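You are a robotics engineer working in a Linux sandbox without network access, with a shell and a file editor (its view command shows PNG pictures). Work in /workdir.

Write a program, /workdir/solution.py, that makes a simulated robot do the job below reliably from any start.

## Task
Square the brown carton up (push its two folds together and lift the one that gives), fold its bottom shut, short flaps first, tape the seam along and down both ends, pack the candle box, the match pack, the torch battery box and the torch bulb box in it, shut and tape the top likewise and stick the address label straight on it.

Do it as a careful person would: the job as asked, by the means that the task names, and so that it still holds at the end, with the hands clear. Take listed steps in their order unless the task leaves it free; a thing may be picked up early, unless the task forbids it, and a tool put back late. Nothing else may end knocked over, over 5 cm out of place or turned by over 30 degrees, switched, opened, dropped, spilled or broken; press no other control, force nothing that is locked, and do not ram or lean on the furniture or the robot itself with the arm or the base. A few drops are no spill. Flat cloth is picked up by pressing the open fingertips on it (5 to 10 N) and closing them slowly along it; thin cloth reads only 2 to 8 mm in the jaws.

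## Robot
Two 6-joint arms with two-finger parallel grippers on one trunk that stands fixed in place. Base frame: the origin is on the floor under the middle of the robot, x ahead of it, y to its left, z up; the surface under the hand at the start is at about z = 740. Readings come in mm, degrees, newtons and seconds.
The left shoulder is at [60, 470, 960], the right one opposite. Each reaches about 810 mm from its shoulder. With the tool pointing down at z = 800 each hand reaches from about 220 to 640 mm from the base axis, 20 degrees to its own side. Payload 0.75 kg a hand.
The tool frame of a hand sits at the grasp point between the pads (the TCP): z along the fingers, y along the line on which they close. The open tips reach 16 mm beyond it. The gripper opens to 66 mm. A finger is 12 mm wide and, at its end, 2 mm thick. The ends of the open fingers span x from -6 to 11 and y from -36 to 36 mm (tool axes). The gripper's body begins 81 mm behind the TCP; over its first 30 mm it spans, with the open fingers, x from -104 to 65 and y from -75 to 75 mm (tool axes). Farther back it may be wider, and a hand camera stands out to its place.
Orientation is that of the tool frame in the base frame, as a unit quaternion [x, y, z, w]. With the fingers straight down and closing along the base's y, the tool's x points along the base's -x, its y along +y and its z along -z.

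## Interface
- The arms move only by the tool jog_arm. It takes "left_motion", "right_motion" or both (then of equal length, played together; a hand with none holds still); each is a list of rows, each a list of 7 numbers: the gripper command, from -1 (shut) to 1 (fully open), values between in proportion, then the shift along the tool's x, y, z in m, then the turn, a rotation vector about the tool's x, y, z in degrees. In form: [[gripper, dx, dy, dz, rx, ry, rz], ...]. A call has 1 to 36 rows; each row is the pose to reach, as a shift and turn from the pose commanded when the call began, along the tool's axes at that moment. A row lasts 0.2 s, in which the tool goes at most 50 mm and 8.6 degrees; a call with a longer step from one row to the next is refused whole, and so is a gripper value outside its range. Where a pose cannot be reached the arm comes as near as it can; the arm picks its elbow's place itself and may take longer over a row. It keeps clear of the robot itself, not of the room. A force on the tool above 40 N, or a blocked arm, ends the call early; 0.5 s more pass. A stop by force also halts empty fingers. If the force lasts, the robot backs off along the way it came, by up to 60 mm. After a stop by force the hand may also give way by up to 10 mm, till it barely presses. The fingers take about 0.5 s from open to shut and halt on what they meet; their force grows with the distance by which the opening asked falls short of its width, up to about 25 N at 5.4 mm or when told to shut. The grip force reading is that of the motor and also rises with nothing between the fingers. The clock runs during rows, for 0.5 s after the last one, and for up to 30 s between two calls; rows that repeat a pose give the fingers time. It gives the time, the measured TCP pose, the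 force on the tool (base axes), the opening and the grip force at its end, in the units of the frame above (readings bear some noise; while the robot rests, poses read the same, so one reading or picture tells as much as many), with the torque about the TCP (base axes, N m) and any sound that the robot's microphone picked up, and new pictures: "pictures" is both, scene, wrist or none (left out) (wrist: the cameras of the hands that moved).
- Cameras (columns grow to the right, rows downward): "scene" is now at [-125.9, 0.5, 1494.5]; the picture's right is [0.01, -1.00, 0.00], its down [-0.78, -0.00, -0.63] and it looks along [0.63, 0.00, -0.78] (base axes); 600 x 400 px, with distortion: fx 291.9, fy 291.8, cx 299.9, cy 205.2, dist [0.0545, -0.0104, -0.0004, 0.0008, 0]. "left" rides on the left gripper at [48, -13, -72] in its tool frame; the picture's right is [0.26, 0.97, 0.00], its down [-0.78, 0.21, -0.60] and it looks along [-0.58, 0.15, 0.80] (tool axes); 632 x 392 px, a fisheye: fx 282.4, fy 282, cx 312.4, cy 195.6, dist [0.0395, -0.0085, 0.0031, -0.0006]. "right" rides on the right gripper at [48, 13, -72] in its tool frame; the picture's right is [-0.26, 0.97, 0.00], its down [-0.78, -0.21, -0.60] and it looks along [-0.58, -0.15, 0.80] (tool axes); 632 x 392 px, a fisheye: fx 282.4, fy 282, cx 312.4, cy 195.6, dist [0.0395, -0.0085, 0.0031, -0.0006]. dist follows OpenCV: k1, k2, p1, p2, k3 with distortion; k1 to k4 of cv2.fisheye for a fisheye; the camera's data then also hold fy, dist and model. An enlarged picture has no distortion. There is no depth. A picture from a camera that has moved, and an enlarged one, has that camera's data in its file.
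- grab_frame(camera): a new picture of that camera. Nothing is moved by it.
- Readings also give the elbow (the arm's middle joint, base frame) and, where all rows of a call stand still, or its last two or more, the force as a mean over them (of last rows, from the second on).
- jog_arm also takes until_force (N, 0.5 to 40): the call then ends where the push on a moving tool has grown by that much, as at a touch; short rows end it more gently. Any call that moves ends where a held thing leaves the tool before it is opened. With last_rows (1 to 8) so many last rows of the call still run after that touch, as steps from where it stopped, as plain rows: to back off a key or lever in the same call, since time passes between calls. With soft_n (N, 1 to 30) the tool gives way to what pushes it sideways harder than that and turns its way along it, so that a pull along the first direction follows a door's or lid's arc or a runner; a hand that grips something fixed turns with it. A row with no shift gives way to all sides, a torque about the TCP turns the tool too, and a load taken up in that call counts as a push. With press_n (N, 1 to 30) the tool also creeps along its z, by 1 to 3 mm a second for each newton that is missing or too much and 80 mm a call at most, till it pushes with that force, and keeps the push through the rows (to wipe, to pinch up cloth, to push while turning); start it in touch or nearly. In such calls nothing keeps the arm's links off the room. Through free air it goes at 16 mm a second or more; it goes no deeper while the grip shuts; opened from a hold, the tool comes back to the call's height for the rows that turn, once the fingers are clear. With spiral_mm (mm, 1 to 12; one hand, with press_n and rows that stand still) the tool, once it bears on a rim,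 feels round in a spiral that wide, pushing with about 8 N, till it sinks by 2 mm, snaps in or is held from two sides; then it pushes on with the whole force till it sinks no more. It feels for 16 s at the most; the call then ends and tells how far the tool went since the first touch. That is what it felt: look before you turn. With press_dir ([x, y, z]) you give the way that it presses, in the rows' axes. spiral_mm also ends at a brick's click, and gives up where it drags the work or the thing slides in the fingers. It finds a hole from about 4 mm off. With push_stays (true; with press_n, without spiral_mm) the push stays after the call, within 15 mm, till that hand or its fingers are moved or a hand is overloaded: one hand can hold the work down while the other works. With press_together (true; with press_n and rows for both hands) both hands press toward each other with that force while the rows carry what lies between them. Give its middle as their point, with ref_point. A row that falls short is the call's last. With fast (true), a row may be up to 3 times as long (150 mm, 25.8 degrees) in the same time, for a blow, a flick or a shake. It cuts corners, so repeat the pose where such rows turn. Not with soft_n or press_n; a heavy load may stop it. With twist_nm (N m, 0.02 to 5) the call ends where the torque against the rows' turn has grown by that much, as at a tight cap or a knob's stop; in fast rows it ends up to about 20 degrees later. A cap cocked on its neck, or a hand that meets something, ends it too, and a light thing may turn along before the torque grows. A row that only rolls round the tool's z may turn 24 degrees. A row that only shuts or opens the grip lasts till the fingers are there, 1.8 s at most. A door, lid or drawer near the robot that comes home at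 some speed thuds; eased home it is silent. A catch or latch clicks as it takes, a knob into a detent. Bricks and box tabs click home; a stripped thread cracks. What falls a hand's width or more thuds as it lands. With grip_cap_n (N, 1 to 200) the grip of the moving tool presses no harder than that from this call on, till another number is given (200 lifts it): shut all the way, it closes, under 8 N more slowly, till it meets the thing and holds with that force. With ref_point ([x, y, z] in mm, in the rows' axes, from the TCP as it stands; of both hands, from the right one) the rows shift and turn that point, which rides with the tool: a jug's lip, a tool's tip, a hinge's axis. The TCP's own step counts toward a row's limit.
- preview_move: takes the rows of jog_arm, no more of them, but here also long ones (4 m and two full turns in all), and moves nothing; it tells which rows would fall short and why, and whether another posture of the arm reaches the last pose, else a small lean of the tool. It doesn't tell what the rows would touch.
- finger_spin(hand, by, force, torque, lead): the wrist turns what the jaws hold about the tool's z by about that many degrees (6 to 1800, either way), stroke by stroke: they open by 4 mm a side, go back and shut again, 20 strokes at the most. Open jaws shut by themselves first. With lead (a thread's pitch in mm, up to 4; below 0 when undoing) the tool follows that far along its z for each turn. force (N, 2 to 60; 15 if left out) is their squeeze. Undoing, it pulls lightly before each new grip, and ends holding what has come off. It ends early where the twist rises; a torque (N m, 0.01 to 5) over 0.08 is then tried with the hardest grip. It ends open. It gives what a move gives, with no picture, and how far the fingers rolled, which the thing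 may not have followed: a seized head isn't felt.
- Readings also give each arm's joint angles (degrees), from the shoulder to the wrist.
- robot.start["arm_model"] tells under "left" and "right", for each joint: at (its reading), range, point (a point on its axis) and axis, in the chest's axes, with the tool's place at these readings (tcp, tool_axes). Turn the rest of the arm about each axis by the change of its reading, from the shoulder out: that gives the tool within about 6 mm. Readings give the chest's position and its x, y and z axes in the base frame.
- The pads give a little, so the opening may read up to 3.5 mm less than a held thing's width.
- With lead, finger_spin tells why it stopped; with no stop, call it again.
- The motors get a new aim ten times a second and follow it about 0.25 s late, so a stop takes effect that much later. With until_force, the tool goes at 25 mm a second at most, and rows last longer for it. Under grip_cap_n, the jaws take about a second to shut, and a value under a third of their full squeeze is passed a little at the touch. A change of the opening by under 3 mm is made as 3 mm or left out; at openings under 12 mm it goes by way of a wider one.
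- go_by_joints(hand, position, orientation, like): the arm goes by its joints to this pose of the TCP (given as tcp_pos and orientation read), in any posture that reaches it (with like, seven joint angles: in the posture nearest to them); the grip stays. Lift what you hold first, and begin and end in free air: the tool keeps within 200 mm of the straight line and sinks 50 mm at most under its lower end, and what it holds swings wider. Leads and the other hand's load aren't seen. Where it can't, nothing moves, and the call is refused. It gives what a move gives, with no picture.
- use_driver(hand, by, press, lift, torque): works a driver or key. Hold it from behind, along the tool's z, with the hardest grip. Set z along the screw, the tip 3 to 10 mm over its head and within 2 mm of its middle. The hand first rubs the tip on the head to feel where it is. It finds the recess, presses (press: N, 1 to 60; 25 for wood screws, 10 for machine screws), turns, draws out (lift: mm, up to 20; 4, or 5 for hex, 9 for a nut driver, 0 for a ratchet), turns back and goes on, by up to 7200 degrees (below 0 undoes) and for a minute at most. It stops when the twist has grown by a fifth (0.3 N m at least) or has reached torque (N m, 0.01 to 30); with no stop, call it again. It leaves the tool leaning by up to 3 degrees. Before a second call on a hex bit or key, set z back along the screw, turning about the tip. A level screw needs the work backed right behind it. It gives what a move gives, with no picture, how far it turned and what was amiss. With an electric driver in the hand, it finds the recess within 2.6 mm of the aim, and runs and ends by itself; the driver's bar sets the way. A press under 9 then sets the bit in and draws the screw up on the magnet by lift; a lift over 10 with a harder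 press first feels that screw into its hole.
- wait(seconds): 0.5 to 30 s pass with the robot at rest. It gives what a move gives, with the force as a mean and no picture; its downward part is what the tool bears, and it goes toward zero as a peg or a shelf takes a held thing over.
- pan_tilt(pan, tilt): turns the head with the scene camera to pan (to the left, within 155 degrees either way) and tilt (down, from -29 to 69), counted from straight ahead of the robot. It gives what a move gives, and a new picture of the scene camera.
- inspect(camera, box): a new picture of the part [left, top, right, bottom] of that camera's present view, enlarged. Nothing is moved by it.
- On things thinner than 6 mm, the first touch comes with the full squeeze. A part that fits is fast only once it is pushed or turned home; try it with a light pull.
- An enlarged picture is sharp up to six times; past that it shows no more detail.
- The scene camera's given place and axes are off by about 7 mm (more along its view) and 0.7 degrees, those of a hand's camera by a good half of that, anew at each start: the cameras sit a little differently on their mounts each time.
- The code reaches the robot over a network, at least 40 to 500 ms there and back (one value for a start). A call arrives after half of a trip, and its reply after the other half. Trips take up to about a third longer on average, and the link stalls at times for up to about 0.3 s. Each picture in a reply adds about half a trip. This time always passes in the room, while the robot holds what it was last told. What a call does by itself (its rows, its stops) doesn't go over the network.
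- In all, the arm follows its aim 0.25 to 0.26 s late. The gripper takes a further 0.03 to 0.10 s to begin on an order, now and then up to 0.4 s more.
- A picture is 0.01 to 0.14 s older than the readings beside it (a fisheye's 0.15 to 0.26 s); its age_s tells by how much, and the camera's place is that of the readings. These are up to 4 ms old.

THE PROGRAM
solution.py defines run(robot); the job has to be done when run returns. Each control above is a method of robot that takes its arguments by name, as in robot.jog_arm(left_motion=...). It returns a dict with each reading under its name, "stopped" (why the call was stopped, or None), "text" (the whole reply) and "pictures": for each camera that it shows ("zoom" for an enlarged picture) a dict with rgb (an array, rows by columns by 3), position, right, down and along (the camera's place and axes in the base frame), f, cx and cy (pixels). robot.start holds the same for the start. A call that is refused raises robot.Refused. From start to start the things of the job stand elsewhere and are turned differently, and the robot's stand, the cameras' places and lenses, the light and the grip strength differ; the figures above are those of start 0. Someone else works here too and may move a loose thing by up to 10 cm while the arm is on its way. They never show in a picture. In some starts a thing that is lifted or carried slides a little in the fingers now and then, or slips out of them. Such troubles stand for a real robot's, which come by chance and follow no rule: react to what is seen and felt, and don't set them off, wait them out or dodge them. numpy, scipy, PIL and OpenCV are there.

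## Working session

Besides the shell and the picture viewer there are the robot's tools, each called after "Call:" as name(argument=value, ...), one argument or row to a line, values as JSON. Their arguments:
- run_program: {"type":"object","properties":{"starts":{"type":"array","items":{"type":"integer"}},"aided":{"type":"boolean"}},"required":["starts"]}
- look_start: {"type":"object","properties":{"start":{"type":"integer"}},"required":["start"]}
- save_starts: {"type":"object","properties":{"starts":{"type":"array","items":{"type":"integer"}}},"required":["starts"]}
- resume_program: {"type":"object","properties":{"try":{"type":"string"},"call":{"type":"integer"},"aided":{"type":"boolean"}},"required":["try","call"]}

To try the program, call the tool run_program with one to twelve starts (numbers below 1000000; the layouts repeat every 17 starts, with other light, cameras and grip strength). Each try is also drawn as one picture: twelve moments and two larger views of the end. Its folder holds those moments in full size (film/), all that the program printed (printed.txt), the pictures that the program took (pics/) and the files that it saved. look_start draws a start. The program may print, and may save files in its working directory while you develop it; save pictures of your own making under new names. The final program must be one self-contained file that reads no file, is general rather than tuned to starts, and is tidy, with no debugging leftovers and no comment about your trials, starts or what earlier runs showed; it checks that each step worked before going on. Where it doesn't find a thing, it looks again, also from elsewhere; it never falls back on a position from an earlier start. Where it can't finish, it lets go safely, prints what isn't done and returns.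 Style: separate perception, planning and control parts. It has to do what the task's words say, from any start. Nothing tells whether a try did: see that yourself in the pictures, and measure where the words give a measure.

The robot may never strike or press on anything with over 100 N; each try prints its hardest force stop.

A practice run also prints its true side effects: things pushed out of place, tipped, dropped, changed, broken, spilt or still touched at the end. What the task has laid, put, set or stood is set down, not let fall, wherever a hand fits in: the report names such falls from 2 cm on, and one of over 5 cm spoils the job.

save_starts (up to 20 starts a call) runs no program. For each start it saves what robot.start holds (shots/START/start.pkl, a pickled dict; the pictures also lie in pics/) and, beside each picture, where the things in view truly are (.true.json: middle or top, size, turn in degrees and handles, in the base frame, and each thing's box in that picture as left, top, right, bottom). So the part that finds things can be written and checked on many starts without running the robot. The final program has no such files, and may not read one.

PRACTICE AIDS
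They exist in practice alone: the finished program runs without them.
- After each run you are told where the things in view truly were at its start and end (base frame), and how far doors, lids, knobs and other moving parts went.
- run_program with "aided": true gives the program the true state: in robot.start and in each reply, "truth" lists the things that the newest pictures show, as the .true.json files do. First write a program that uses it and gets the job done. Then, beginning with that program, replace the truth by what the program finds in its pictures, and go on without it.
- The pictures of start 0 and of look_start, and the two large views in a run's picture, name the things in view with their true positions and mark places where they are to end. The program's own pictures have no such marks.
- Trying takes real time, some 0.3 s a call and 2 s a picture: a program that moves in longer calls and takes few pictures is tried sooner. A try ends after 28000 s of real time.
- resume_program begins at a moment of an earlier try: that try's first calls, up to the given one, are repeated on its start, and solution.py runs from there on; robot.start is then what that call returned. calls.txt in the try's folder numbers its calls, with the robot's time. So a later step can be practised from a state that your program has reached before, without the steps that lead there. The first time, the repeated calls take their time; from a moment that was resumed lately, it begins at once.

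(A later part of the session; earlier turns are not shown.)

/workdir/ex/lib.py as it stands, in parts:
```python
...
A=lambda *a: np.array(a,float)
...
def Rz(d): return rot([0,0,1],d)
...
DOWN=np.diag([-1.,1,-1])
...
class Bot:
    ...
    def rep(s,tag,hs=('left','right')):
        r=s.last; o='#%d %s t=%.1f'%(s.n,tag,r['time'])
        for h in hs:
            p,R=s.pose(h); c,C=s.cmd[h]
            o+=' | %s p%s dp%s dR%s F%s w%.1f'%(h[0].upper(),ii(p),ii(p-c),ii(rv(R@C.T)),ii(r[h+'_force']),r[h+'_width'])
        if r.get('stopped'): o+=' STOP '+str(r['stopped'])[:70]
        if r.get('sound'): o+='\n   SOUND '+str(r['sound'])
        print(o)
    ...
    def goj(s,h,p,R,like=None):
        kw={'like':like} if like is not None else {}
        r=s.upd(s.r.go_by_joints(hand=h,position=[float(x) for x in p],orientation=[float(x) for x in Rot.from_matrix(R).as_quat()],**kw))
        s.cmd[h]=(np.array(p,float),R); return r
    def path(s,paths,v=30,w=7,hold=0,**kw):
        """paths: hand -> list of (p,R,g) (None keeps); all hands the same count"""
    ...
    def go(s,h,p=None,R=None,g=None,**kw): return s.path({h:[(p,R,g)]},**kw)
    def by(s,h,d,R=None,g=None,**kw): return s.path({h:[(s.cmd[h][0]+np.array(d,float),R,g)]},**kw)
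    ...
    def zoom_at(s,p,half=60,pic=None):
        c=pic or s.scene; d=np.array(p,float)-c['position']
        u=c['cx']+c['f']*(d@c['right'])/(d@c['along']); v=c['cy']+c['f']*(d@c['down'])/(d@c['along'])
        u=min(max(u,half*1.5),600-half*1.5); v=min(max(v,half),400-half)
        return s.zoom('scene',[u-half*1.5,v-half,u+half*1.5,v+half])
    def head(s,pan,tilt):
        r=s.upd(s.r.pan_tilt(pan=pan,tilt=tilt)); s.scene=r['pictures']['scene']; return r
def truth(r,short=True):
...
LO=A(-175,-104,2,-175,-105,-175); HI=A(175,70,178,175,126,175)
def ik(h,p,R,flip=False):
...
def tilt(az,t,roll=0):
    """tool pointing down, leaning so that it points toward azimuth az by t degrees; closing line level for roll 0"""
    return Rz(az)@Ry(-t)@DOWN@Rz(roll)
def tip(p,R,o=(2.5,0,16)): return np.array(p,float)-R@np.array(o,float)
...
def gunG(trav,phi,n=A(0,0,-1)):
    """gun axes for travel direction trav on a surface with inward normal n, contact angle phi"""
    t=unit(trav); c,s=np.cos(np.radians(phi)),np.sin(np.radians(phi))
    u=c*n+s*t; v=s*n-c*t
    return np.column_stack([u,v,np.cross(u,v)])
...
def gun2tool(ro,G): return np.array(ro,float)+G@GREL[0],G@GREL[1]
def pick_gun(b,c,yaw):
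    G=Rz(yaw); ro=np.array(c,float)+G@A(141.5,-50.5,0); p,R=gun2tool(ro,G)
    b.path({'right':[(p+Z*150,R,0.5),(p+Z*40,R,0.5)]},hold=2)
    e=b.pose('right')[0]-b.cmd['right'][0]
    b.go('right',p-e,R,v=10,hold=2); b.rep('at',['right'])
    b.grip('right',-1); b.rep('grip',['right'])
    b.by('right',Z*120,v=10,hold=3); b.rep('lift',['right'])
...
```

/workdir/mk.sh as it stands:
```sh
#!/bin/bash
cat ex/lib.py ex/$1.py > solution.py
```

Call:
run_program(
  starts=[0],
  aided=true,
)

```text
start 0: the program ran to its end; ended at 48 s after 25 calls; force stops 0; side effects: gp carton left is still touched; gp gun is still touched; picture: runs/010_start0/film.png
truly, at the start (base frame, mm): brown carton middle [440.0, -270.0, 742.0], turned -90.0 degrees; candle box middle [425.0, 94.0, 758.0], turned 14.0 degrees; brown carton inside top [395.0, -270.0, 823.0], turned -90.0 degrees; match pack middle [310.0, 14.0, 755.0], turned 174.0 degrees; torch battery box middle [329.0, 131.0, 755.0], turned 153.0 degrees; torch bulb box middle [465.0, -98.0, 757.0], turned 85.0 degrees; address label middle [535.0, 50.0, 815.0], turned -90.0 degrees; brown carton back bottom flap middle [349.0, -430.0, 751.0], turned to 0.0 degrees (shut 90.0, open 0.0); brown carton back wall middle [440.0, -430.0, 751.0], turned to 178.0 degrees (shut 90.0, open 0.0); brown carton back top flap middle [531.0, -430.0, 751.0], turned to 0.0 degrees (shut 90.0, open 0.0); brown carton front bottom flap middle [349.0, -270.0, 742.0], turned to 0.0 degrees (shut 90.0, open 0.0); brown carton left bottom flap middle [353.0, -235.0, 748.0], turned to 0.0 degrees (shut 90.0, open 0.0); brown carton left wall middle [440.0, -235.0, 748.0], turned to 2.0 degrees (shut 90.0,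 open 0.0); label feeder middle [561.0, 50.0, 777.0], turned -90.0 degrees; brown carton front top flap middle [531.0, -270.0, 742.0], turned to 0.0 degrees (shut 90.0, open 0.0); brown carton left top flap middle [527.0, -235.0, 748.0], turned to 0.0 degrees (shut 90.0, open 0.0)
truly, at the end (base frame, mm): brown carton middle [441.0, -272.0, 742.0], turned -90.0 degrees; candle box middle [425.0, 94.0, 758.0], turned 14.0 degrees; brown carton inside top [396.0, -272.0, 824.0], turned -90.0 degrees; match pack middle [310.0, 14.0, 755.0], turned 174.0 degrees; torch battery box middle [329.0, 131.0, 755.0], turned 153.0 degrees; torch bulb box middle [465.0, -98.0, 757.0], turned 85.0 degrees; address label middle [535.0, 50.0, 815.0], turned -90.0 degrees; red tape gun middle [456.0, -345.0, 909.0], turned -42.0 degrees; brown carton left wall middle [441.0, -237.0, 748.0], turned to 2.0 degrees (shut 90.0, open 0.0); brown carton left bottom flap middle [354.0, -237.0, 748.0], turned to 0.0 degrees (shut 90.0, open 0.0); brown carton front bottom flap middle [350.0, -272.0, 742.0], turned to 0.0 degrees (shut 90.0, open 0.0); brown carton left top flap middle [528.0, -237.0, 748.0], turned to 0.0 degrees (shut 90.0, open 0.0); brown carton front top flap middle [532.0, -272.0, 742.0], turned to 0.0 degrees (shut 90.0, open 0.0); brown carton back wall middle [441.0, -432.0, 751.0], turned to 178.0 degrees (shut 90.0, open 0.0); brown carton back bottom flap middle [350.0, -432.0, 751.0], turned to 0.0 degrees (shut 90.0, open 0.0); brown carton back top flap middle [532.0, -432.0, 751.0], turned to 0.5 degrees (shut 90.0, open 0.0)
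truly, parts that move: brown carton back bottom flap turns from 90 (shut) to 0 (open) degrees: 0 at the start, 0 to 0 on the way, 0 at the end; brown carton back wall turns from 90 (shut) to 0 (open) degrees: 178 at the start, 178 to 178 on the way, 178 at the end; brown carton back top flap turns from 90 (shut) to 0 (open) degrees: 0 at the start, 0 to 0.5 on the way, 0.5 at the end; brown carton front bottom flap turns from 90 (shut) to 0 (open) degrees: 0 at the start, 0 to 0 on the way, 0 at the end; brown carton left bottom flap turns from 90 (shut) to 0 (open) degrees: 0 at the start, 0 to 0 on the way, 0 at the end; brown carton left wall turns from 90 (shut) to 0 (open) degrees: 2 at the start, 2 to 2 on the way, 2 at the end; brown carton front top flap turns from 90 (shut) to 0 (open) degrees: 0 at the start, 0 to 0 on the way, 0 at the end; brown carton left top flap turns from 90 (shut) to 0 (open) degrees: 0 at the start, 0 to 0 on the way, 0 at the end
[-40.2  27.3 121.6  62.6  22.   77.6]
#5 at t=10.1 | R p(416,-683,766) dp(-1,3,-3) dR(1,0,0) F(-2,1,4) w49.9
#6 grip t=11.2 | R p(416,-683,766) dp(-1,3,-3) dR(0,1,0) F(-3,2,4) w22.1
#7 lift t=14.9 | R p(410,-681,869) dp(-7,5,-19) dR(2,3,0) F(2,-1,-12) w21.9
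   TRUTH carton [440, -270, 742] y-90 t0; bw=178; gun [454, -665, 855] y4 t25
[ 14.5 -20.6 139.2 -90.4  22.1  79.5]
#10 hang t=21.0 | R p(443,-450,1018) dp(0,-2,-13) dR(0,2,-1) F(8,3,-4) w21.9
   TRUTH carton [440, -270, 742] y-90 t0; bw=178; lw=2; gun [449, -473, 973] y-38 t110
#12 pin t=28.2 | L p(398,-166,764) dp(3,0,7) dR(0,0,0) F(-6,13,7) w0.0
#13 down t=30.7 | R p(443,-448,959) dp(0,1,-1) dR(1,0,0) F(1,-1,5) w21.9
#14 down t=32.2 | R p(444,-448,959) dp(1,1,3) dR(0,0,0) F(0,-1,9) w21.9
#15 down t=33.7 | R p(446,-448,958) dp(3,1,6) dR(0,-1,0) F(0,-1,10) w21.9
#16 down t=35.2 | R p(447,-448,958) dp(4,1,10) dR(-1,-1,0) F(1,0,13) w21.9
#17 down t=36.7 | R p(448,-447,957) dp(6,1,13) dR(-1,-2,1) F(0,-1,15) w21.9
#18 down t=38.2 | R p(450,-448,956) dp(7,1,16) dR(-1,-3,0) F(0,0,18) w21.9
   TRUTH carton [441, -272, 743] y-90 t0; btf=0; bw=178; lw=2; gun [456, -472, 909] y-35 t113
#20 pull t=41.2 | L p(398,-168,766) dp(3,-1,9) dR(0,0,0) F(-4,10,7) w0.0 | R p(448,-408,952) dp(5,-5,12) dR(-3,-2,1) F(-2,-6,13) w22.1
   TRUTH carton [441, -272, 743] y-90 t0; btf=0; bw=178; lw=2; gun [455, -435, 909] y-40 t112
#22 pull t=44.2 | L p(398,-167,764) dp(3,-1,7) dR(0,0,0) F(-3,8,5) w0.0 | R p(448,-363,952) dp(5,-5,12) dR(-3,-2,1) F(-4,-6,14) w22.1
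   TRUTH carton [441, -272, 742] y-90 t0; btf=0; bw=178; lw=2; gun [456, -389, 909] y-40 t112
#24 pull t=47.2 | L p(398,-167,764) dp(3,-1,7) dR(0,0,0) F(-5,8,5) w0.0 | R p(448,-318,950) dp(5,-4,10) dR(-3,-1,1) F(-1,-6,12) w22.5
   TRUTH carton [441, -272, 742] y-90 t0; btf=0; bw=178; lw=2; gun [456, -345, 909] y-42 t112
```

```bash
cd /workdir; python3 mont.py last 3 0.9 zoom
```

```text
runs/010_start0 (1620, 712) 6
```

View /workdir/m.png

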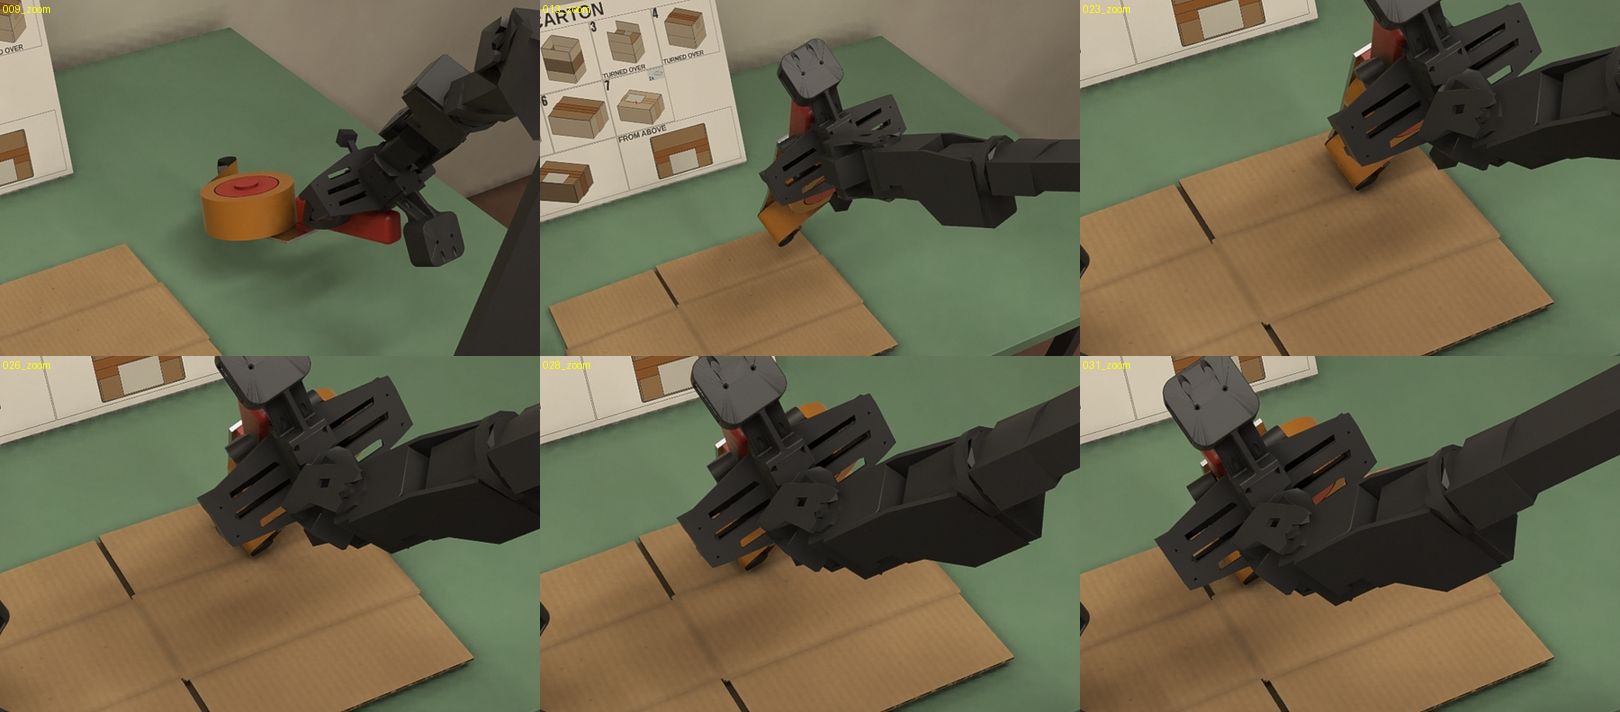

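```bash
cd /workdir
cat > t1.py <<'E'
exec(open('ex/lib.py').read())
def both(h,p,R):
    o=[]
    for f in (0,1):
        q=ik(h,p,R,f); o.append(q)
    return o
for name,rel in (('A',(A(-179,32,-3),tilt(0,38))),('B',(A(-180,32,-3),tilt(0,50,180)))):
  for top in (921,842):
    for yaw in (90,120,150,180,210):
        t=Rz(yaw)[:,0]; c=A(400,-170,top)
        res=[]
        for f in (0,1):
            Q=[]
            for s,dz,al in ((-127,-50,50),(-127,0,40),(-115,12,10),(0,12,-10),(115,12,-30),(127,0,-55),(127,-50,-65),(127,-50,-20)):
                G=gunG(t,al); ro=c+t*s+Z*dz
                q=ik('right',ro+G@rel[0],G@rel[1],f)
                Q.append(q if q is not None else np.full(6,np.nan))
            Q=np.array(Q); Qu=np.unwrap(Q,period=360,axis=0)
            res.append('m%4.0f q4>%3.0f q5[%4.0f %4.0f] q6[%4.0f %4.0f] q7[%4.0f %4.0f]'%(min((Qu-LO).min(),(HI-Qu).min()),Q[:,2].min(),Qu[:,3].min(),Qu[:,3].max(),Q[:,4].min(),Q[:,4].max(),Qu[:,5].min(),Qu[:,5].max()))
        print(name,top,yaw,' | '.join(res))
E
python3 t1.py
```

```text
A 921 90 m nan q4>nan q5[ nan  nan] q6[ nan  nan] q7[ nan  nan] | m nan q4>nan q5[ nan  nan] q6[ nan  nan] q7[ nan  nan]
A 921 120 m -65 q4> 55 q5[ -74   78] q6[  39   90] q7[ 116  240] | m -79 q4> 55 q5[-254 -102] q6[ -90  -39] q7[ -64   60]
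A 921 150 m -65 q4> 31 q5[ -87   67] q6[  28   92] q7[ 122  240] | m -92 q4> 31 q5[-267 -113] q6[ -92  -28] q7[ -58   60]
A 921 180 m nan q4>nan q5[ nan  nan] q6[ nan  nan] q7[ nan  nan] | m nan q4>nan q5[ nan  nan] q6[ nan  nan] q7[ nan  nan]
A 921 210 m nan q4>nan q5[ nan  nan] q6[ nan  nan] q7[ nan  nan] | m nan q4>nan q5[ nan  nan] q6[ nan  nan] q7[ nan  nan]
A 842 90 m nan q4>nan q5[ nan  nan] q6[ nan  nan] q7[ nan  nan] | m nan q4>nan q5[ nan  nan] q6[ nan  nan] q7[ nan  nan]
A 842 120 m -80 q4> 57 q5[ -75   84] q6[  28   87] q7[ 103  255] | m -80 q4> 57 q5[-255  -96] q6[ -87  -28] q7[ -77   75]
A 842 150 m -80 q4> 36 q5[ -92   67] q6[  21   88] q7[ 109  255] | m -97 q4> 36 q5[-272 -113] q6[ -88  -21] q7[ -71   75]
A 842 180 m nan q4>nan q5[ nan  nan] q6[ nan  nan] q7[ nan  nan] | m nan q4>nan q5[ nan  nan] q6[ nan  nan] q7[ nan  nan]
A 842 210 m nan q4>nan q5[ nan  nan] q6[ nan  nan] q7[ nan  nan] | m nan q4>nan q5[ nan  nan] q6[ nan  nan] q7[ nan  nan]
B 921 90 m nan q4>nan q5[ nan  nan] q6[ nan  nan] q7[ nan  nan] | m nan q4>nan q5[ nan  nan] q6[ nan  nan] q7[ nan  nan]
B 921 120 m   5 q4> 23 q5[ -71   65] q6[  55  105] q7[ -53   47] | m -76 q4> 23 q5[-251 -115] q6[-105  -55] q7[ 127  227]
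B 921 150 m nan q4>nan q5[ nan  nan] q6[ nan  nan] q7[ nan  nan] | m nan q4>nan q5[ nan  nan] q6[ nan  nan] q7[ nan  nan]
B 921 180 m nan q4>nan q5[ nan  nan] q6[ nan  nan] q7[ nan  nan] | m nan q4>nan q5[ nan  nan] q6[ nan  nan] q7[ nan  nan]
B 921 210 m nan q4>nan q5[ nan  nan] q6[ nan  nan] q7[ nan  nan] | m nan q4>nan q5[ nan  nan] q6[ nan  nan] q7[ nan  nan]
B 842 90 m nan q4>nan q5[ nan  nan] q6[ nan  nan] q7[ nan  nan] | m nan q4>nan q5[ nan  nan] q6[ nan  nan] q7[ nan  nan]
B 842 120 m   1 q4> 30 q5[ -69   68] q6[  41  101] q7[ -64   58] | m -74 q4> 30 q5[-249 -112] q6[-101  -41] q7[ 116  238]
B 842 150 m nan q4>nan q5[ nan  nan] q6[ nan  nan] q7[ nan  nan] | m nan q4>nan q5[ nan  nan] q6[ nan  nan] q7[ nan  nan]
B 842 180 m nan q4>nan q5[ nan  nan] q6[ nan  nan] q7[ nan  nan] | m nan q4>nan q5[ nan  nan] q6[ nan  nan] q7[ nan  nan]
B 842 210 m nan q4>nan q5[ nan  nan] q6[ nan  nan] q7[ nan  nan] | m nan q4>nan q5[ nan  nan] q6[ nan  nan] q7[ nan  nan]
```

```bash
cd /workdir; cat > t1.py <<'E'
exec(open('ex/lib.py').read())
def score(rel,c,yaw,prof):
    t=Rz(yaw)[:,0]; best=-99
    for f in (0,1):
      m=99
      for top in (921,842):
        Q=[]
        for s,dz,al in prof:
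            G=gunG(t,al); ro=A(c[0],c[1],top)+t*s+Z*dz
            q=ik('right',ro+G@rel[0],G@rel[1],f)
            if q is None: return -99
            Q.append(q)
        Q=np.array(Q); Qu=np.unwrap(Q,period=360,axis=0)
        m=min(m,(Qu-LO).min(),(HI-Qu).min(),Q[:,2].min()-20,abs(Q[:,4]).min()-8)
      best=max(best,m)
    return best
prof=((-127,-50,30),(-127,0,25),(-115,12,10),(-60,12,0),(0,12,-10),(60,12,-20),(115,12,-30),(127,0,-55),(127,-50,-58),(127,-50,-25))
for name,rel in (('A38',(A(-179,32,-3),tilt(0,38))),('B50',(A(-180,32,-3),tilt(0,50,180))),('B25',(A(-180,32,-3),tilt(0,25,180))),('B0',(A(-184,32,-3),tilt(0,0,180))),('A0',(A(-184,32,-3),tilt(0,0)))):
  print(name,'yaws 75..225')
  for c in ((350,-100),(350,-180),(420,-100),(420,-180),(420,-260)):
    print(c,' '.join('%4.0f'%score(rel,c,yaw,prof) for yaw in range(75,226,15)))
E
python3 t1.py
```

```text
A38 yaws 75..225
(350, -100)  -99  -99  -99  -99  -76  -78  -83  -99  -99  -99  -99
(350, -180)  -99  -99  -99  -75  -81  -84  -91  -99  -99  -99  -99
(420, -100)  -99  -99  -99  -99  -70  -74  -99  -99  -99  -99  -99
(420, -180)  -99  -99  -99  -76  -79  -82  -99  -99  -99  -99  -99
(420, -260)  -99  -99  -75  -81  -84  -91  -99  -99  -99  -99  -99
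B50 yaws 75..225
(350, -100)  -99  -99  -99  -99   16   27  -99  -99  -99  -99  -99
(350, -180)  -99  -99  -99   15   29   26   -5  -99  -99  -99  -99
(420, -100)  -99  -99  -99  -99   17  -99  -99  -99  -99  -99  -99
(420, -180)  -99  -99  -99   14   27  -99  -99  -99  -99  -99  -99
(420, -260)  -99  -99   13   29   26  -99  -99  -99  -99  -99  -99
B25 yaws 75..225
(350, -100)  -99  -99  -99  -83  -90  -99  -99  -99  -99  -99  -99
(350, -180)  -99  -99  -82  -85  -92  -99  -97  -99  -99  -99  -99
(420, -100)  -99  -99  -99  -84  -94  -99  -99  -99  -99  -99  -99
(420, -180)  -99  -99  -83  -89  -98  -99  -89  -99  -99  -99  -99
(420, -260)  -99  -82  -85  -92  -99  -97  -99  -99  -99  -99  -99
B0 yaws 75..225
(350, -100)  -99  -99    4   20   23   22   24   10  -99  -99  -99
(350, -180)  -99    7   18   21   20   21   16   -2   -5  -99  -99
(420, -100)  -99  -99    1   19   20   22   11  -99  -99  -99  -99
(420, -180)  -99    3   19   22   23   24   13  -99  -99  -99  -99
(420, -260)    6   19   21   20   21   17    0  -99  -99  -99  -99
A0 yaws 75..225
(350, -100)  -99  -99    4  -83  -70  -53  -29    3  -99  -99  -99
(350, -180)  -99    7  -87  -78  -67  -53  -31    6   -5  -99  -99
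(420, -100)  -99  -99   -1  -79  -62  -39   -9  -99  -99  -99  -99
(420, -180)  -99    3  -84  -72  -56  -34   -3  -99  -99  -99  -99
(420, -260)    6  -87  -78  -67  -52  -29    7  -99  -99  -99  -99
```

```bash
cd /workdir
cat >> ex/lib.py <<'E'
GHOLD=(A(-180,32,-3),tilt(0,53,180))
def gun_hold(ro,G): return np.array(ro,float)+G@GHOLD[0],G@GHOLD[1]
E
cat > ex/e3.py <<'E'
def run(robot):
    b=Bot(robot)
    b.go('left',A(330,200,1050),DOWN)
    b.head(-25,45)
    p,R=gun2tool(A(454,-663,769)+Rz(5)@A(141.5,-50.5,0),Rz(5))
    b.goj('right',p+Z*170,R)
    pick_gun(b,(454,-663,769),5)
    t=Rz(125)[:,0]; G=gunG(t,-10); ro=A(500,-480,850)
    p,R=gun_hold(ro,G); print(ik('right',p,R))
    b.go('right',A(400,-600,1060),v=25); b.goj('right',p,R); b.rep('hang',['right']); T=truth(b.zoom_at(ro+Z*80,70)); print(T.get('red tape gun'))
    RL=tilt(-60,45); pl=tip(A(400,-175,752),RL)
    b.path({'left':[(pl+Z*150,RL,-1),(pl+Z*20,RL,-1),(pl-Z*8,RL,-1)]},v=20,hold=2); b.rep('pin',['left'])
    b.by('right',-Z*65,v=10,hold=2); b.rep('down',['right'])
    for k in range(4):
        b.by('right',-Z*5,v=2,hold=2); b.rep('down',['right']); ro=ro-Z*5
    ro=ro-Z*65
    truth(b.zoom_at(A(460,-430,800),40))
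    for k in range(2):
        b.by('right',t*60,v=6,hold=2); b.rep('pull',['right']); truth(b.zoom_at(A(460,-430,800),40)); ro=ro+t*60
    for al in (15,30,45):
        b.go('right',*gun_hold(ro,gunG(t,al)),v=8,w=3,hold=2); b.rep('tilt',['right']); truth(b.zoom_at(A(460,-430,800),40))
    b.by('right',Z*40,v=5); b.rep('up',['right']); truth(b.zoom_at(A(460,-430,800),40))
E
./mk.sh e3
```

```text
(no output)
```

Call:
run_program(
  starts=[0],
  aided=true,
)

```text
start 0: the program ran to its end; ended at 56 s after 29 calls; force stops 0; side effects: gp gun is still touched; picture: runs/011_start0/film.png
truly, at the start (base frame, mm): brown carton middle [440.0, -270.0, 742.0], turned -90.0 degrees; candle box middle [425.0, 94.0, 758.0], turned 14.0 degrees; brown carton inside top [395.0, -270.0, 823.0], turned -90.0 degrees; match pack middle [310.0, 14.0, 755.0], turned 174.0 degrees; torch battery box middle [329.0, 131.0, 755.0], turned 153.0 degrees; torch bulb box middle [465.0, -98.0, 757.0], turned 85.0 degrees; address label middle [535.0, 50.0, 815.0], turned -90.0 degrees; brown carton back bottom flap middle [349.0, -430.0, 751.0], turned to 0.0 degrees (shut 90.0, open 0.0); brown carton back wall middle [440.0, -430.0, 751.0], turned to 178.0 degrees (shut 90.0, open 0.0); brown carton back top flap middle [531.0, -430.0, 751.0], turned to 0.0 degrees (shut 90.0, open 0.0); brown carton front bottom flap middle [349.0, -270.0, 742.0], turned to 0.0 degrees (shut 90.0, open 0.0); brown carton left bottom flap middle [353.0, -235.0, 748.0], turned to 0.0 degrees (shut 90.0, open 0.0); brown carton left wall middle [440.0, -235.0, 748.0], turned to 2.0 degrees (shut 90.0, open 0.0); label feeder middle [561.0, 50.0, 777.0], turned -90.0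 degrees; brown carton front top flap middle [531.0, -270.0, 742.0], turned to 0.0 degrees (shut 90.0, open 0.0); brown carton left top flap middle [527.0, -235.0, 748.0], turned to 0.0 degrees (shut 90.0, open 0.0)
truly, at the end (base frame, mm): brown carton middle [447.0, -276.0, 742.0], turned -94.0 degrees; candle box middle [425.0, 94.0, 758.0], turned 14.0 degrees; brown carton inside top [403.0, -273.0, 823.0], turned -94.0 degrees; match pack middle [310.0, 14.0, 755.0], turned 174.0 degrees; torch battery box middle [329.0, 131.0, 755.0], turned 153.0 degrees; torch bulb box middle [465.0, -98.0, 757.0], turned 85.0 degrees; address label middle [535.0, 50.0, 815.0], turned -90.0 degrees; red tape gun middle [476.0, -510.0, 846.0], turned 175.0 degrees; brown carton left bottom flap middle [362.0, -235.0, 748.0], turned to 0.3 degrees (shut 90.0, open 0.0); brown carton left wall middle [450.0, -241.0, 748.0], turned to 2.0 degrees (shut 90.0, open 0.0); brown carton front bottom flap middle [356.0, -269.0, 742.0], turned to 0.0 degrees (shut 90.0, open 0.0); brown carton right top flap middle [521.0, -476.0, 745.0], turned to -0.0 degrees (shut 90.0, open 0.0); brown carton back top flap middle [527.0, -442.0, 751.0], turned to 0.4 degrees (shut 90.0, open 0.0); brown carton left top flap middle [537.0, -247.0, 748.0], turned to 0.0 degrees (shut 90.0, open 0.0); brown carton back wall middle [436.0, -435.0, 751.0], turned to 178.0 degrees (shut 90.0, open 0.0); brown carton front top flap middle [538.0, -282.0, 742.0], turned to 0.0 degrees (shut 90.0, open 0.0)
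truly, parts that move: brown carton back bottom flap turns from 90 (shut) to 0 (open) degrees: 0 at the start, 0 to 0.5 on the way, 0.4 at the end; brown carton back wall turns from 90 (shut) to 0 (open) degrees: 178 at the start, 178 to 178 on the way, 178 at the end; brown carton back top flap turns from 90 (shut) to 0 (open) degrees: 0 at the start, 0 to 0.5 on the way, 0.4 at the end; brown carton front bottom flap turns from 90 (shut) to 0 (open) degrees: 0 at the start, 0 to 0 on the way, 0 at the end; brown carton left bottom flap turns from 90 (shut) to 0 (open) degrees: 0 at the start, 0 to 0.3 on the way, 0.3 at the end; brown carton left wall turns from 90 (shut) to 0 (open) degrees: 2 at the start, 2 to 2 on the way, 2 at the end; brown carton front top flap turns from 90 (shut) to 0 (open) degrees: 0 at the start, 0 to 0 on the way, 0 at the end; brown carton left top flap turns from 90 (shut) to 0 (open) degrees: 0 at the start, 0 to 0 on the way, 0 at the end
#5 at t=10.1 | R p(416,-683,766) dp(-1,3,-3) dR(1,0,0) F(-2,1,4) w49.9
#6 grip t=11.2 | R p(416,-683,766) dp(-1,3,-3) dR(0,1,0) F(-3,2,4) w22.1
#7 lift t=14.9 | R p(410,-681,869) dp(-7,5,-19) dR(2,3,0) F(2,-1,-12) w21.9
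[ -9.5  -3.4 107.5  26.9  45.4 -61.7]
#9 hang t=20.7 | R p(501,-477,1025) dp(-2,1,-8) dR(0,1,0) F(0,1,-1) w21.9
   TRUTH carton [440, -270, 742] y-90 t0; bw=178; lw=2; gun [505, -507, 979] y-71 t87
{'name': 'red tape gun', 'centre': [505.0, -507.0, 979.0], 'size': [307.0, 125.0, 58.0], 'yaw': -71.0, 'tilt': 87, 'foot_top_z': [816.0, 1142.0], 'handles': [[490.0, -476.0, 1068.0]]}
#11 pin t=27.9 | L p(398,-166,764) dp(3,1,7) dR(0,0,0) F(-7,15,8) w0.0
#12 down t=30.4 | R p(499,-476,960) dp(-4,2,-7) dR(0,1,0) F(-1,0,0) w21.9
#13 down t=32.1 | R p(502,-477,960) dp(-1,2,-2) dR(0,1,0) F(1,0,6) w21.9
#14 down t=33.8 | R p(503,-477,960) dp(0,2,2) dR(1,0,0) F(0,0,8) w21.9
#15 down t=35.5 | R p(504,-477,958) dp(2,2,5) dR(1,0,-1) F(0,-1,11) w21.9
#16 down t=37.2 | R p(506,-477,957) dp(4,1,9) dR(1,-1,-1) F(2,-1,14) w21.9
   TRUTH carton [441, -272, 745] y-90 t2; btf=0; bw=178; lw=2; gun [508, -507, 911] y-77 t87
#18 pull t=40.6 | R p(474,-435,955) dp(6,-6,8) dR(-1,-2,1) F(6,-3,12) w22.1
   TRUTH carton [441, -272, 745] y-90 t2; btf=0; bw=178; lw=2; gun [479, -468, 913] y-73 t85
#20 pull t=44.0 | R p(432,-382,939) dp(-2,-2,-9) dR(0,2,0) F(7,-1,0) w21.9
   TRUTH carton [441, -272, 743] y-90 t1; bbf=0; btf=0; bw=178; lw=2; gun [423, -416, 904] y-127 t64
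#22 tilt t=47.4 | R p(472,-442,922) dp(-6,1,-8) dR(0,1,0) F(-7,2,-2) w21.9
   TRUTH carton [441, -272, 742] y-90 t0; bbf=0; btf=0; bw=178; lw=2; gun [449, -465, 877] y-171 t61
#24 tilt t=50.0 | R p(497,-475,897) dp(-5,1,-8) dR(0,1,0) F(-7,3,-1) w21.9
   TRUTH carton [441, -272, 742] y-90 t0; bbf=0; btf=0; bw=178; lw=2; gun [466, -489, 850] y173 t62
#26 tilt t=52.6 | R p(521,-492,871) dp(2,11,1) dR(1,2,-1) F(-4,5,9) w21.9
   TRUTH carton [447, -276, 743] y-94 t1; bbf=0; btf=0; bw=178; lbf=0; lw=2; gun [483, -502, 833] y175 t59
#28 up t=55.2 | R p(514,-500,886) dp(-6,2,-23) dR(0,2,1) F(2,0,-11) w21.9
   TRUTH carton [447, -276, 742] y-94 t0; bbf=0; btf=0; bw=178; lbf=0; lw=2; gun [476, -510, 846] y175 t61
```

```bash
cd /workdir; python3 mont.py last 3 0.9 zoom
```

```text
runs/011_start0 (1620, 1068) 8
```

View /workdir/m.png

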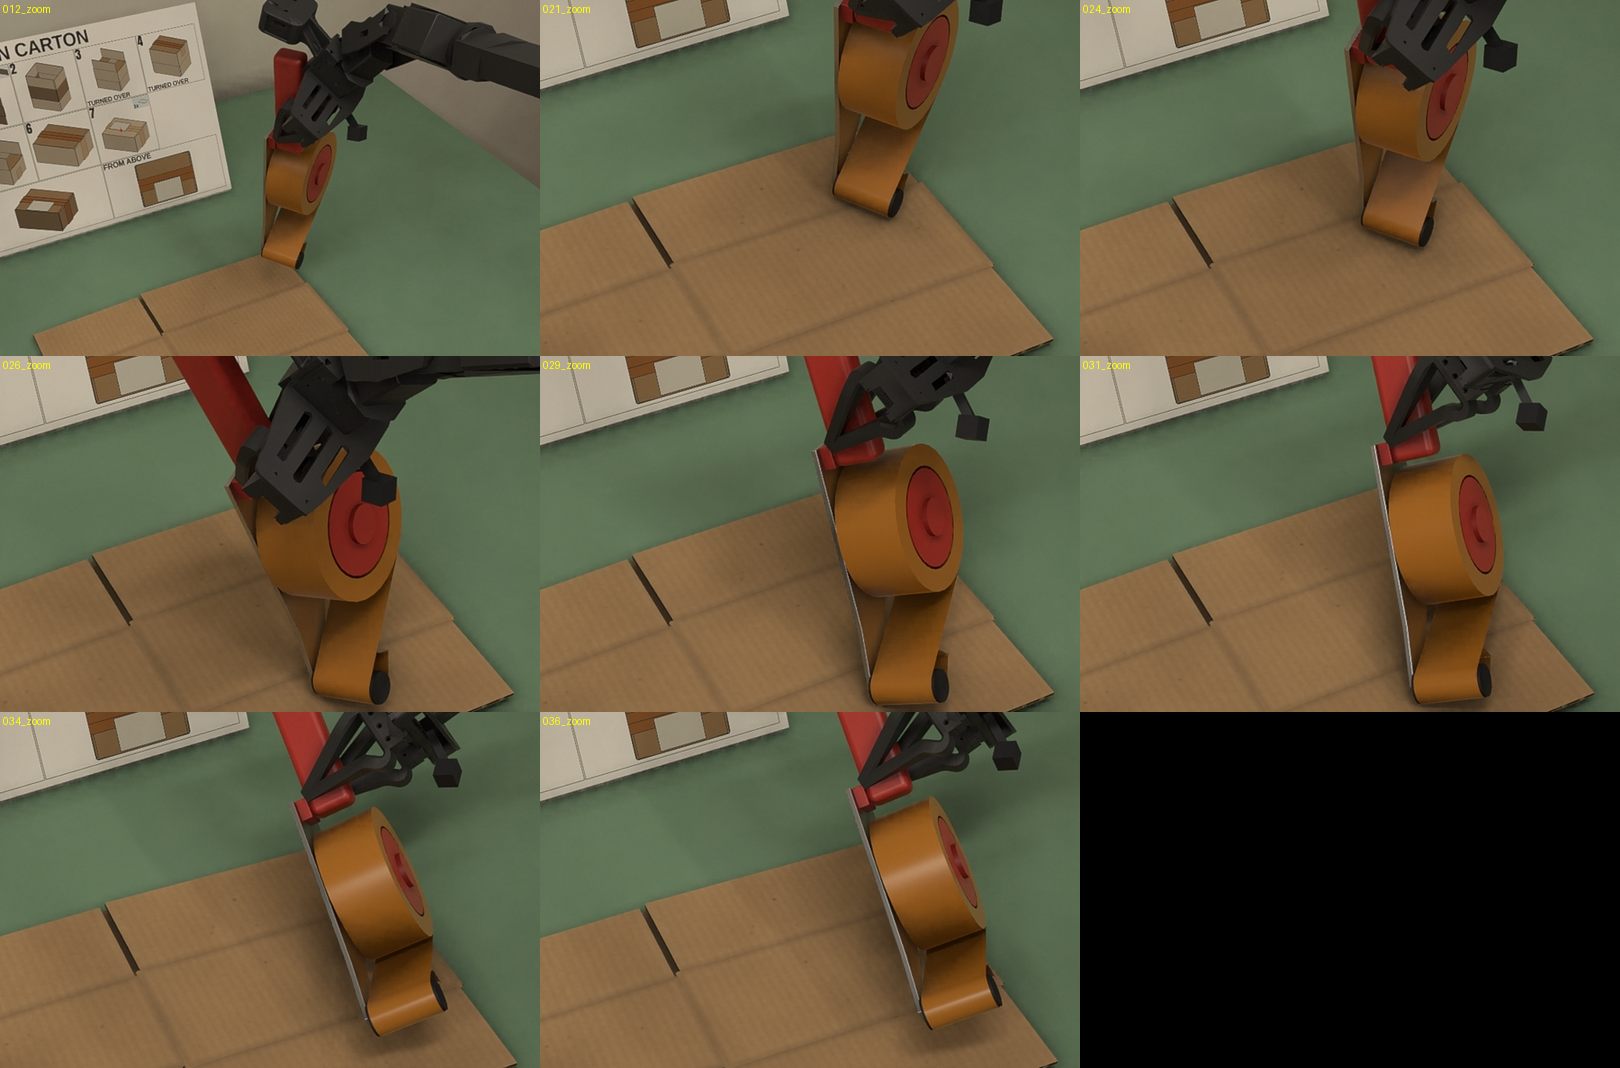

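```bash
cd /workdir
cat > ex/e3.py <<'E'
def run(robot):
    global GHOLD
    b=Bot(robot); b.g['right']=-1
    b.cmd['right']=gun_hold(A(500,-480,850),gunG(Rz(125)[:,0],-10))
    b.head(-25,45)
    GHOLD=(A(-180,32,-3),tilt(0,49,180))
    t=Rz(125)[:,0]
    RL=tilt(-60,45); pl=tip(A(350,-175,752),RL)
    b.path({'left':[(pl+Z*150,RL,-1),(pl+Z*20,RL,-1),(pl-Z*8,RL,-1)]},v=20,hold=2)
    for al,ro in ((-10,A(500,-330,0)),(15,A(480,-340,0)),(33,A(470,-340,0))):
        G=gunG(t,al)
        b.go('right',*gun_hold(ro+Z*820,G),v=15,w=4,hold=2); b.rep('hang',['right']); T=truth(b.zoom_at(ro+Z*800,40)); g=T.get('red tape gun'); print(g['foot_top_z'])
        b.by('right',-Z*(g['foot_top_z'][0]-752),v=8,hold=2); b.rep('down',['right'])
        b.by('right',-Z*12,v=2,hold=5); b.rep('down',['right'])
        b.by('right',t*40,v=4,hold=2); b.rep('pull',['right']); truth(b.zoom_at(ro+t*30+Z*780,34))
        b.by('right',Z*35+t*10,v=5); b.rep('up',['right']); truth(b.zoom_at(ro+t*30+Z*780,34))
E
./mk.sh e3
```

```text
(no output)
```

Call:
resume_program(
  try="011_start0",
  call=9,
  aided=true,
)

```text
start 0: the program ran to its end; ended at 71 s after 26 calls; force stops 0; side effects: gp gun is still touched; picture: runs/012_start0/film.png
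truly, at the start (base frame, mm): brown carton middle [440.0, -270.0, 742.0], turned -90.0 degrees; candle box middle [425.0, 94.0, 758.0], turned 14.0 degrees; brown carton inside top [395.0, -270.0, 823.0], turned -90.0 degrees; match pack middle [310.0, 14.0, 755.0], turned 174.0 degrees; torch battery box middle [329.0, 131.0, 755.0], turned 153.0 degrees; torch bulb box middle [465.0, -98.0, 757.0], turned 85.0 degrees; address label middle [535.0, 50.0, 815.0], turned -90.0 degrees; brown carton back bottom flap middle [349.0, -430.0, 751.0], turned to 0.0 degrees (shut 90.0, open 0.0); brown carton back wall middle [440.0, -430.0, 751.0], turned to 178.0 degrees (shut 90.0, open 0.0); brown carton back top flap middle [531.0, -430.0, 751.0], turned to 0.0 degrees (shut 90.0, open 0.0); brown carton front bottom flap middle [349.0, -270.0, 742.0], turned to 0.0 degrees (shut 90.0, open 0.0); brown carton left bottom flap middle [353.0, -235.0, 748.0], turned to 0.0 degrees (shut 90.0, open 0.0); brown carton left wall middle [440.0, -235.0, 748.0], turned to 2.0 degrees (shut 90.0, open 0.0); label feeder middle [561.0, 50.0, 777.0], turned -90.0 degrees; brown carton front top flap middle [531.0, -270.0, 742.0], turned to 0.0 degrees (shut 90.0, open 0.0); brown carton left top flap middle [527.0, -235.0, 748.0], turned to 0.0 degrees (shut 90.0, open 0.0)
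truly, at the end (base frame, mm): brown carton middle [440.0, -270.0, 742.0], turned -90.0 degrees; candle box middle [425.0, 94.0, 758.0], turned 14.0 degrees; brown carton inside top [395.0, -270.0, 823.0], turned -90.0 degrees; match pack middle [310.0, 14.0, 755.0], turned 174.0 degrees; torch battery box middle [329.0, 131.0, 755.0], turned 153.0 degrees; torch bulb box middle [465.0, -98.0, 757.0], turned 85.0 degrees; address label middle [535.0, 50.0, 815.0], turned -90.0 degrees; brown carton left bottom flap middle [353.0, -235.0, 748.0], turned to 0.2 degrees (shut 90.0, open 0.0); red tape gun middle [493.0, -399.0, 930.0], turned 133.0 degrees; brown carton front bottom flap middle [349.0, -270.0, 742.0], turned to -0.0 degrees (shut 90.0, open 0.0); brown carton left wall middle [440.0, -235.0, 748.0], turned to 2.0 degrees (shut 90.0, open 0.0); brown carton left top flap middle [527.0, -235.0, 748.0], turned to 0.0 degrees (shut 90.0, open 0.0); brown carton front top flap middle [531.0, -270.0, 742.0], turned to 0.0 degrees (shut 90.0, open 0.0); brown carton back top flap middle [531.0, -430.0, 751.0], turned to 0.0 degrees (shut 90.0, open 0.0); brown carton back wall middle [440.0, -430.0, 751.0], turned to 178.0 degrees (shut 90.0, open 0.0); brown carton back bottom flap middle [349.0, -430.0, 751.0], turned to 0.0 degrees (shut 90.0, open 0.0)
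truly, parts that move: brown carton back bottom flap turns from 90 (shut) to 0 (open) degrees: 0 at the start, 0 to 0 on the way, 0 at the end; brown carton back wall turns from 90 (shut) to 0 (open) degrees: 178 at the start, 178 to 178 on the way, 178 at the end; brown carton back top flap turns from 90 (shut) to 0 (open) degrees: 0 at the start, 0 to 0 on the way, 0 at the end; brown carton front bottom flap turns from 90 (shut) to 0 (open) degrees: 0 at the start, 0 to 0 on the way, -0 at the end; brown carton left bottom flap turns from 90 (shut) to 0 (open) degrees: 0 at the start, 0 to 0.2 on the way, 0.2 at the end; brown carton left wall turns from 90 (shut) to 0 (open) degrees: 2 at the start, 2 to 2 on the way, 2 at the end; brown carton front top flap turns from 90 (shut) to 0 (open) degrees: 0 at the start, 0 to 0 on the way, 0 at the end; brown carton left top flap turns from 90 (shut) to 0 (open) degrees: 0 at the start, 0 to 0 on the way, 0 at the end
#3 hang t=32.2 | R p(499,-329,993) dp(-3,0,-10) dR(0,2,0) F(1,-2,1) w21.9
   TRUTH carton [440, -270, 742] y-90 t0; bw=178; lbf=0; lw=2; gun [507, -352, 948] y-45 t92
[785.0, 1110.0]
#5 down t=34.6 | R p(499,-329,962) dp(-3,0,-8) dR(0,2,0) F(1,0,0) w21.9
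#6 down t=37.5 | R p(502,-328,958) dp(0,0,0) dR(0,0,-1) F(1,0,8) w21.9
#7 pull t=40.6 | R p(482,-298,956) dp(2,-2,-2) dR(0,0,0) F(7,2,6) w21.9
   TRUTH carton [440, -270, 742] y-90 t0; bw=178; lbf=0; lw=2; gun [488, -320, 913] y-62 t89
#9 up t=43.2 | R p(469,-291,969) dp(-5,-3,-24) dR(-1,3,-1) F(3,2,-10) w21.9
   TRUTH carton [440, -270, 742] y-90 t0; bw=178; lbf=0; lw=2; gun [473, -314, 926] y-80 t86
#11 hang t=46.4 | R p(521,-402,974) dp(-6,0,-11) dR(-1,2,0) F(-8,2,-4) w21.6
   TRUTH carton [440, -270, 742] y-90 t0; bw=178; lbf=0; lw=2; gun [512, -414, 919] y142 t85
[753.0, 1085.0]
#13 down t=48.0 | R p(522,-402,974) dp(-5,0,-11) dR(0,2,0) F(-7,1,-3) w21.6
#14 down t=50.9 | R p(524,-401,966) dp(-3,1,-7) dR(0,1,1) F(1,0,1) w21.6
#15 pull t=54.0 | R p(501,-371,954) dp(-3,-2,-19) dR(-1,3,0) F(11,-1,-6) w21.6
   TRUTH carton [440, -270, 742] y-90 t0; bw=178; lbf=0; lw=2; gun [491, -383, 899] y144 t85
#17 up t=56.5 | R p(495,-364,984) dp(-4,-3,-24) dR(-1,3,0) F(1,0,-10) w21.6
   TRUTH carton [440, -270, 742] y-90 t0; bw=178; lbf=0; lw=2; gun [484, -375, 929] y144 t84
#19 hang t=59.5 | R p(538,-441,940) dp(-6,0,-13) dR(-1,1,1) F(-9,3,-3) w21.6
   TRUTH carton [440, -270, 742] y-90 t0; bw=178; lbf=0; lw=2; gun [518, -439, 884] y134 t85
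[719.0, 1049.0]
#21 down t=61.9 | R p(541,-440,962) dp(-3,0,-25) dR(0,3,1) F(2,0,-10) w21.6
#22 down t=64.8 | R p(541,-441,960) dp(-3,-1,-15) dR(-1,2,1) F(8,-2,-3) w21.6
#23 pull t=68.0 | R p(519,-411,955) dp(-3,-3,-20) dR(0,2,1) F(11,-2,-7) w21.6
   TRUTH carton [440, -270, 742] y-90 t0; bw=178; lbf=0; lw=2; gun [498, -408, 899] y134 t84
#25 up t=70.6 | R p(513,-402,986) dp(-2,-2,-23) dR(0,3,0) F(2,0,-10) w21.6
   TRUTH carton [440, -270, 742] y-90 t0; bw=178; lbf=0; lw=2; gun [493, -399, 930] y133 t84
```

```bash
cd /workdir; python3 mont.py last 3 0.9 zoom
```

```text
runs/012_start0 (1620, 1068) 9
```

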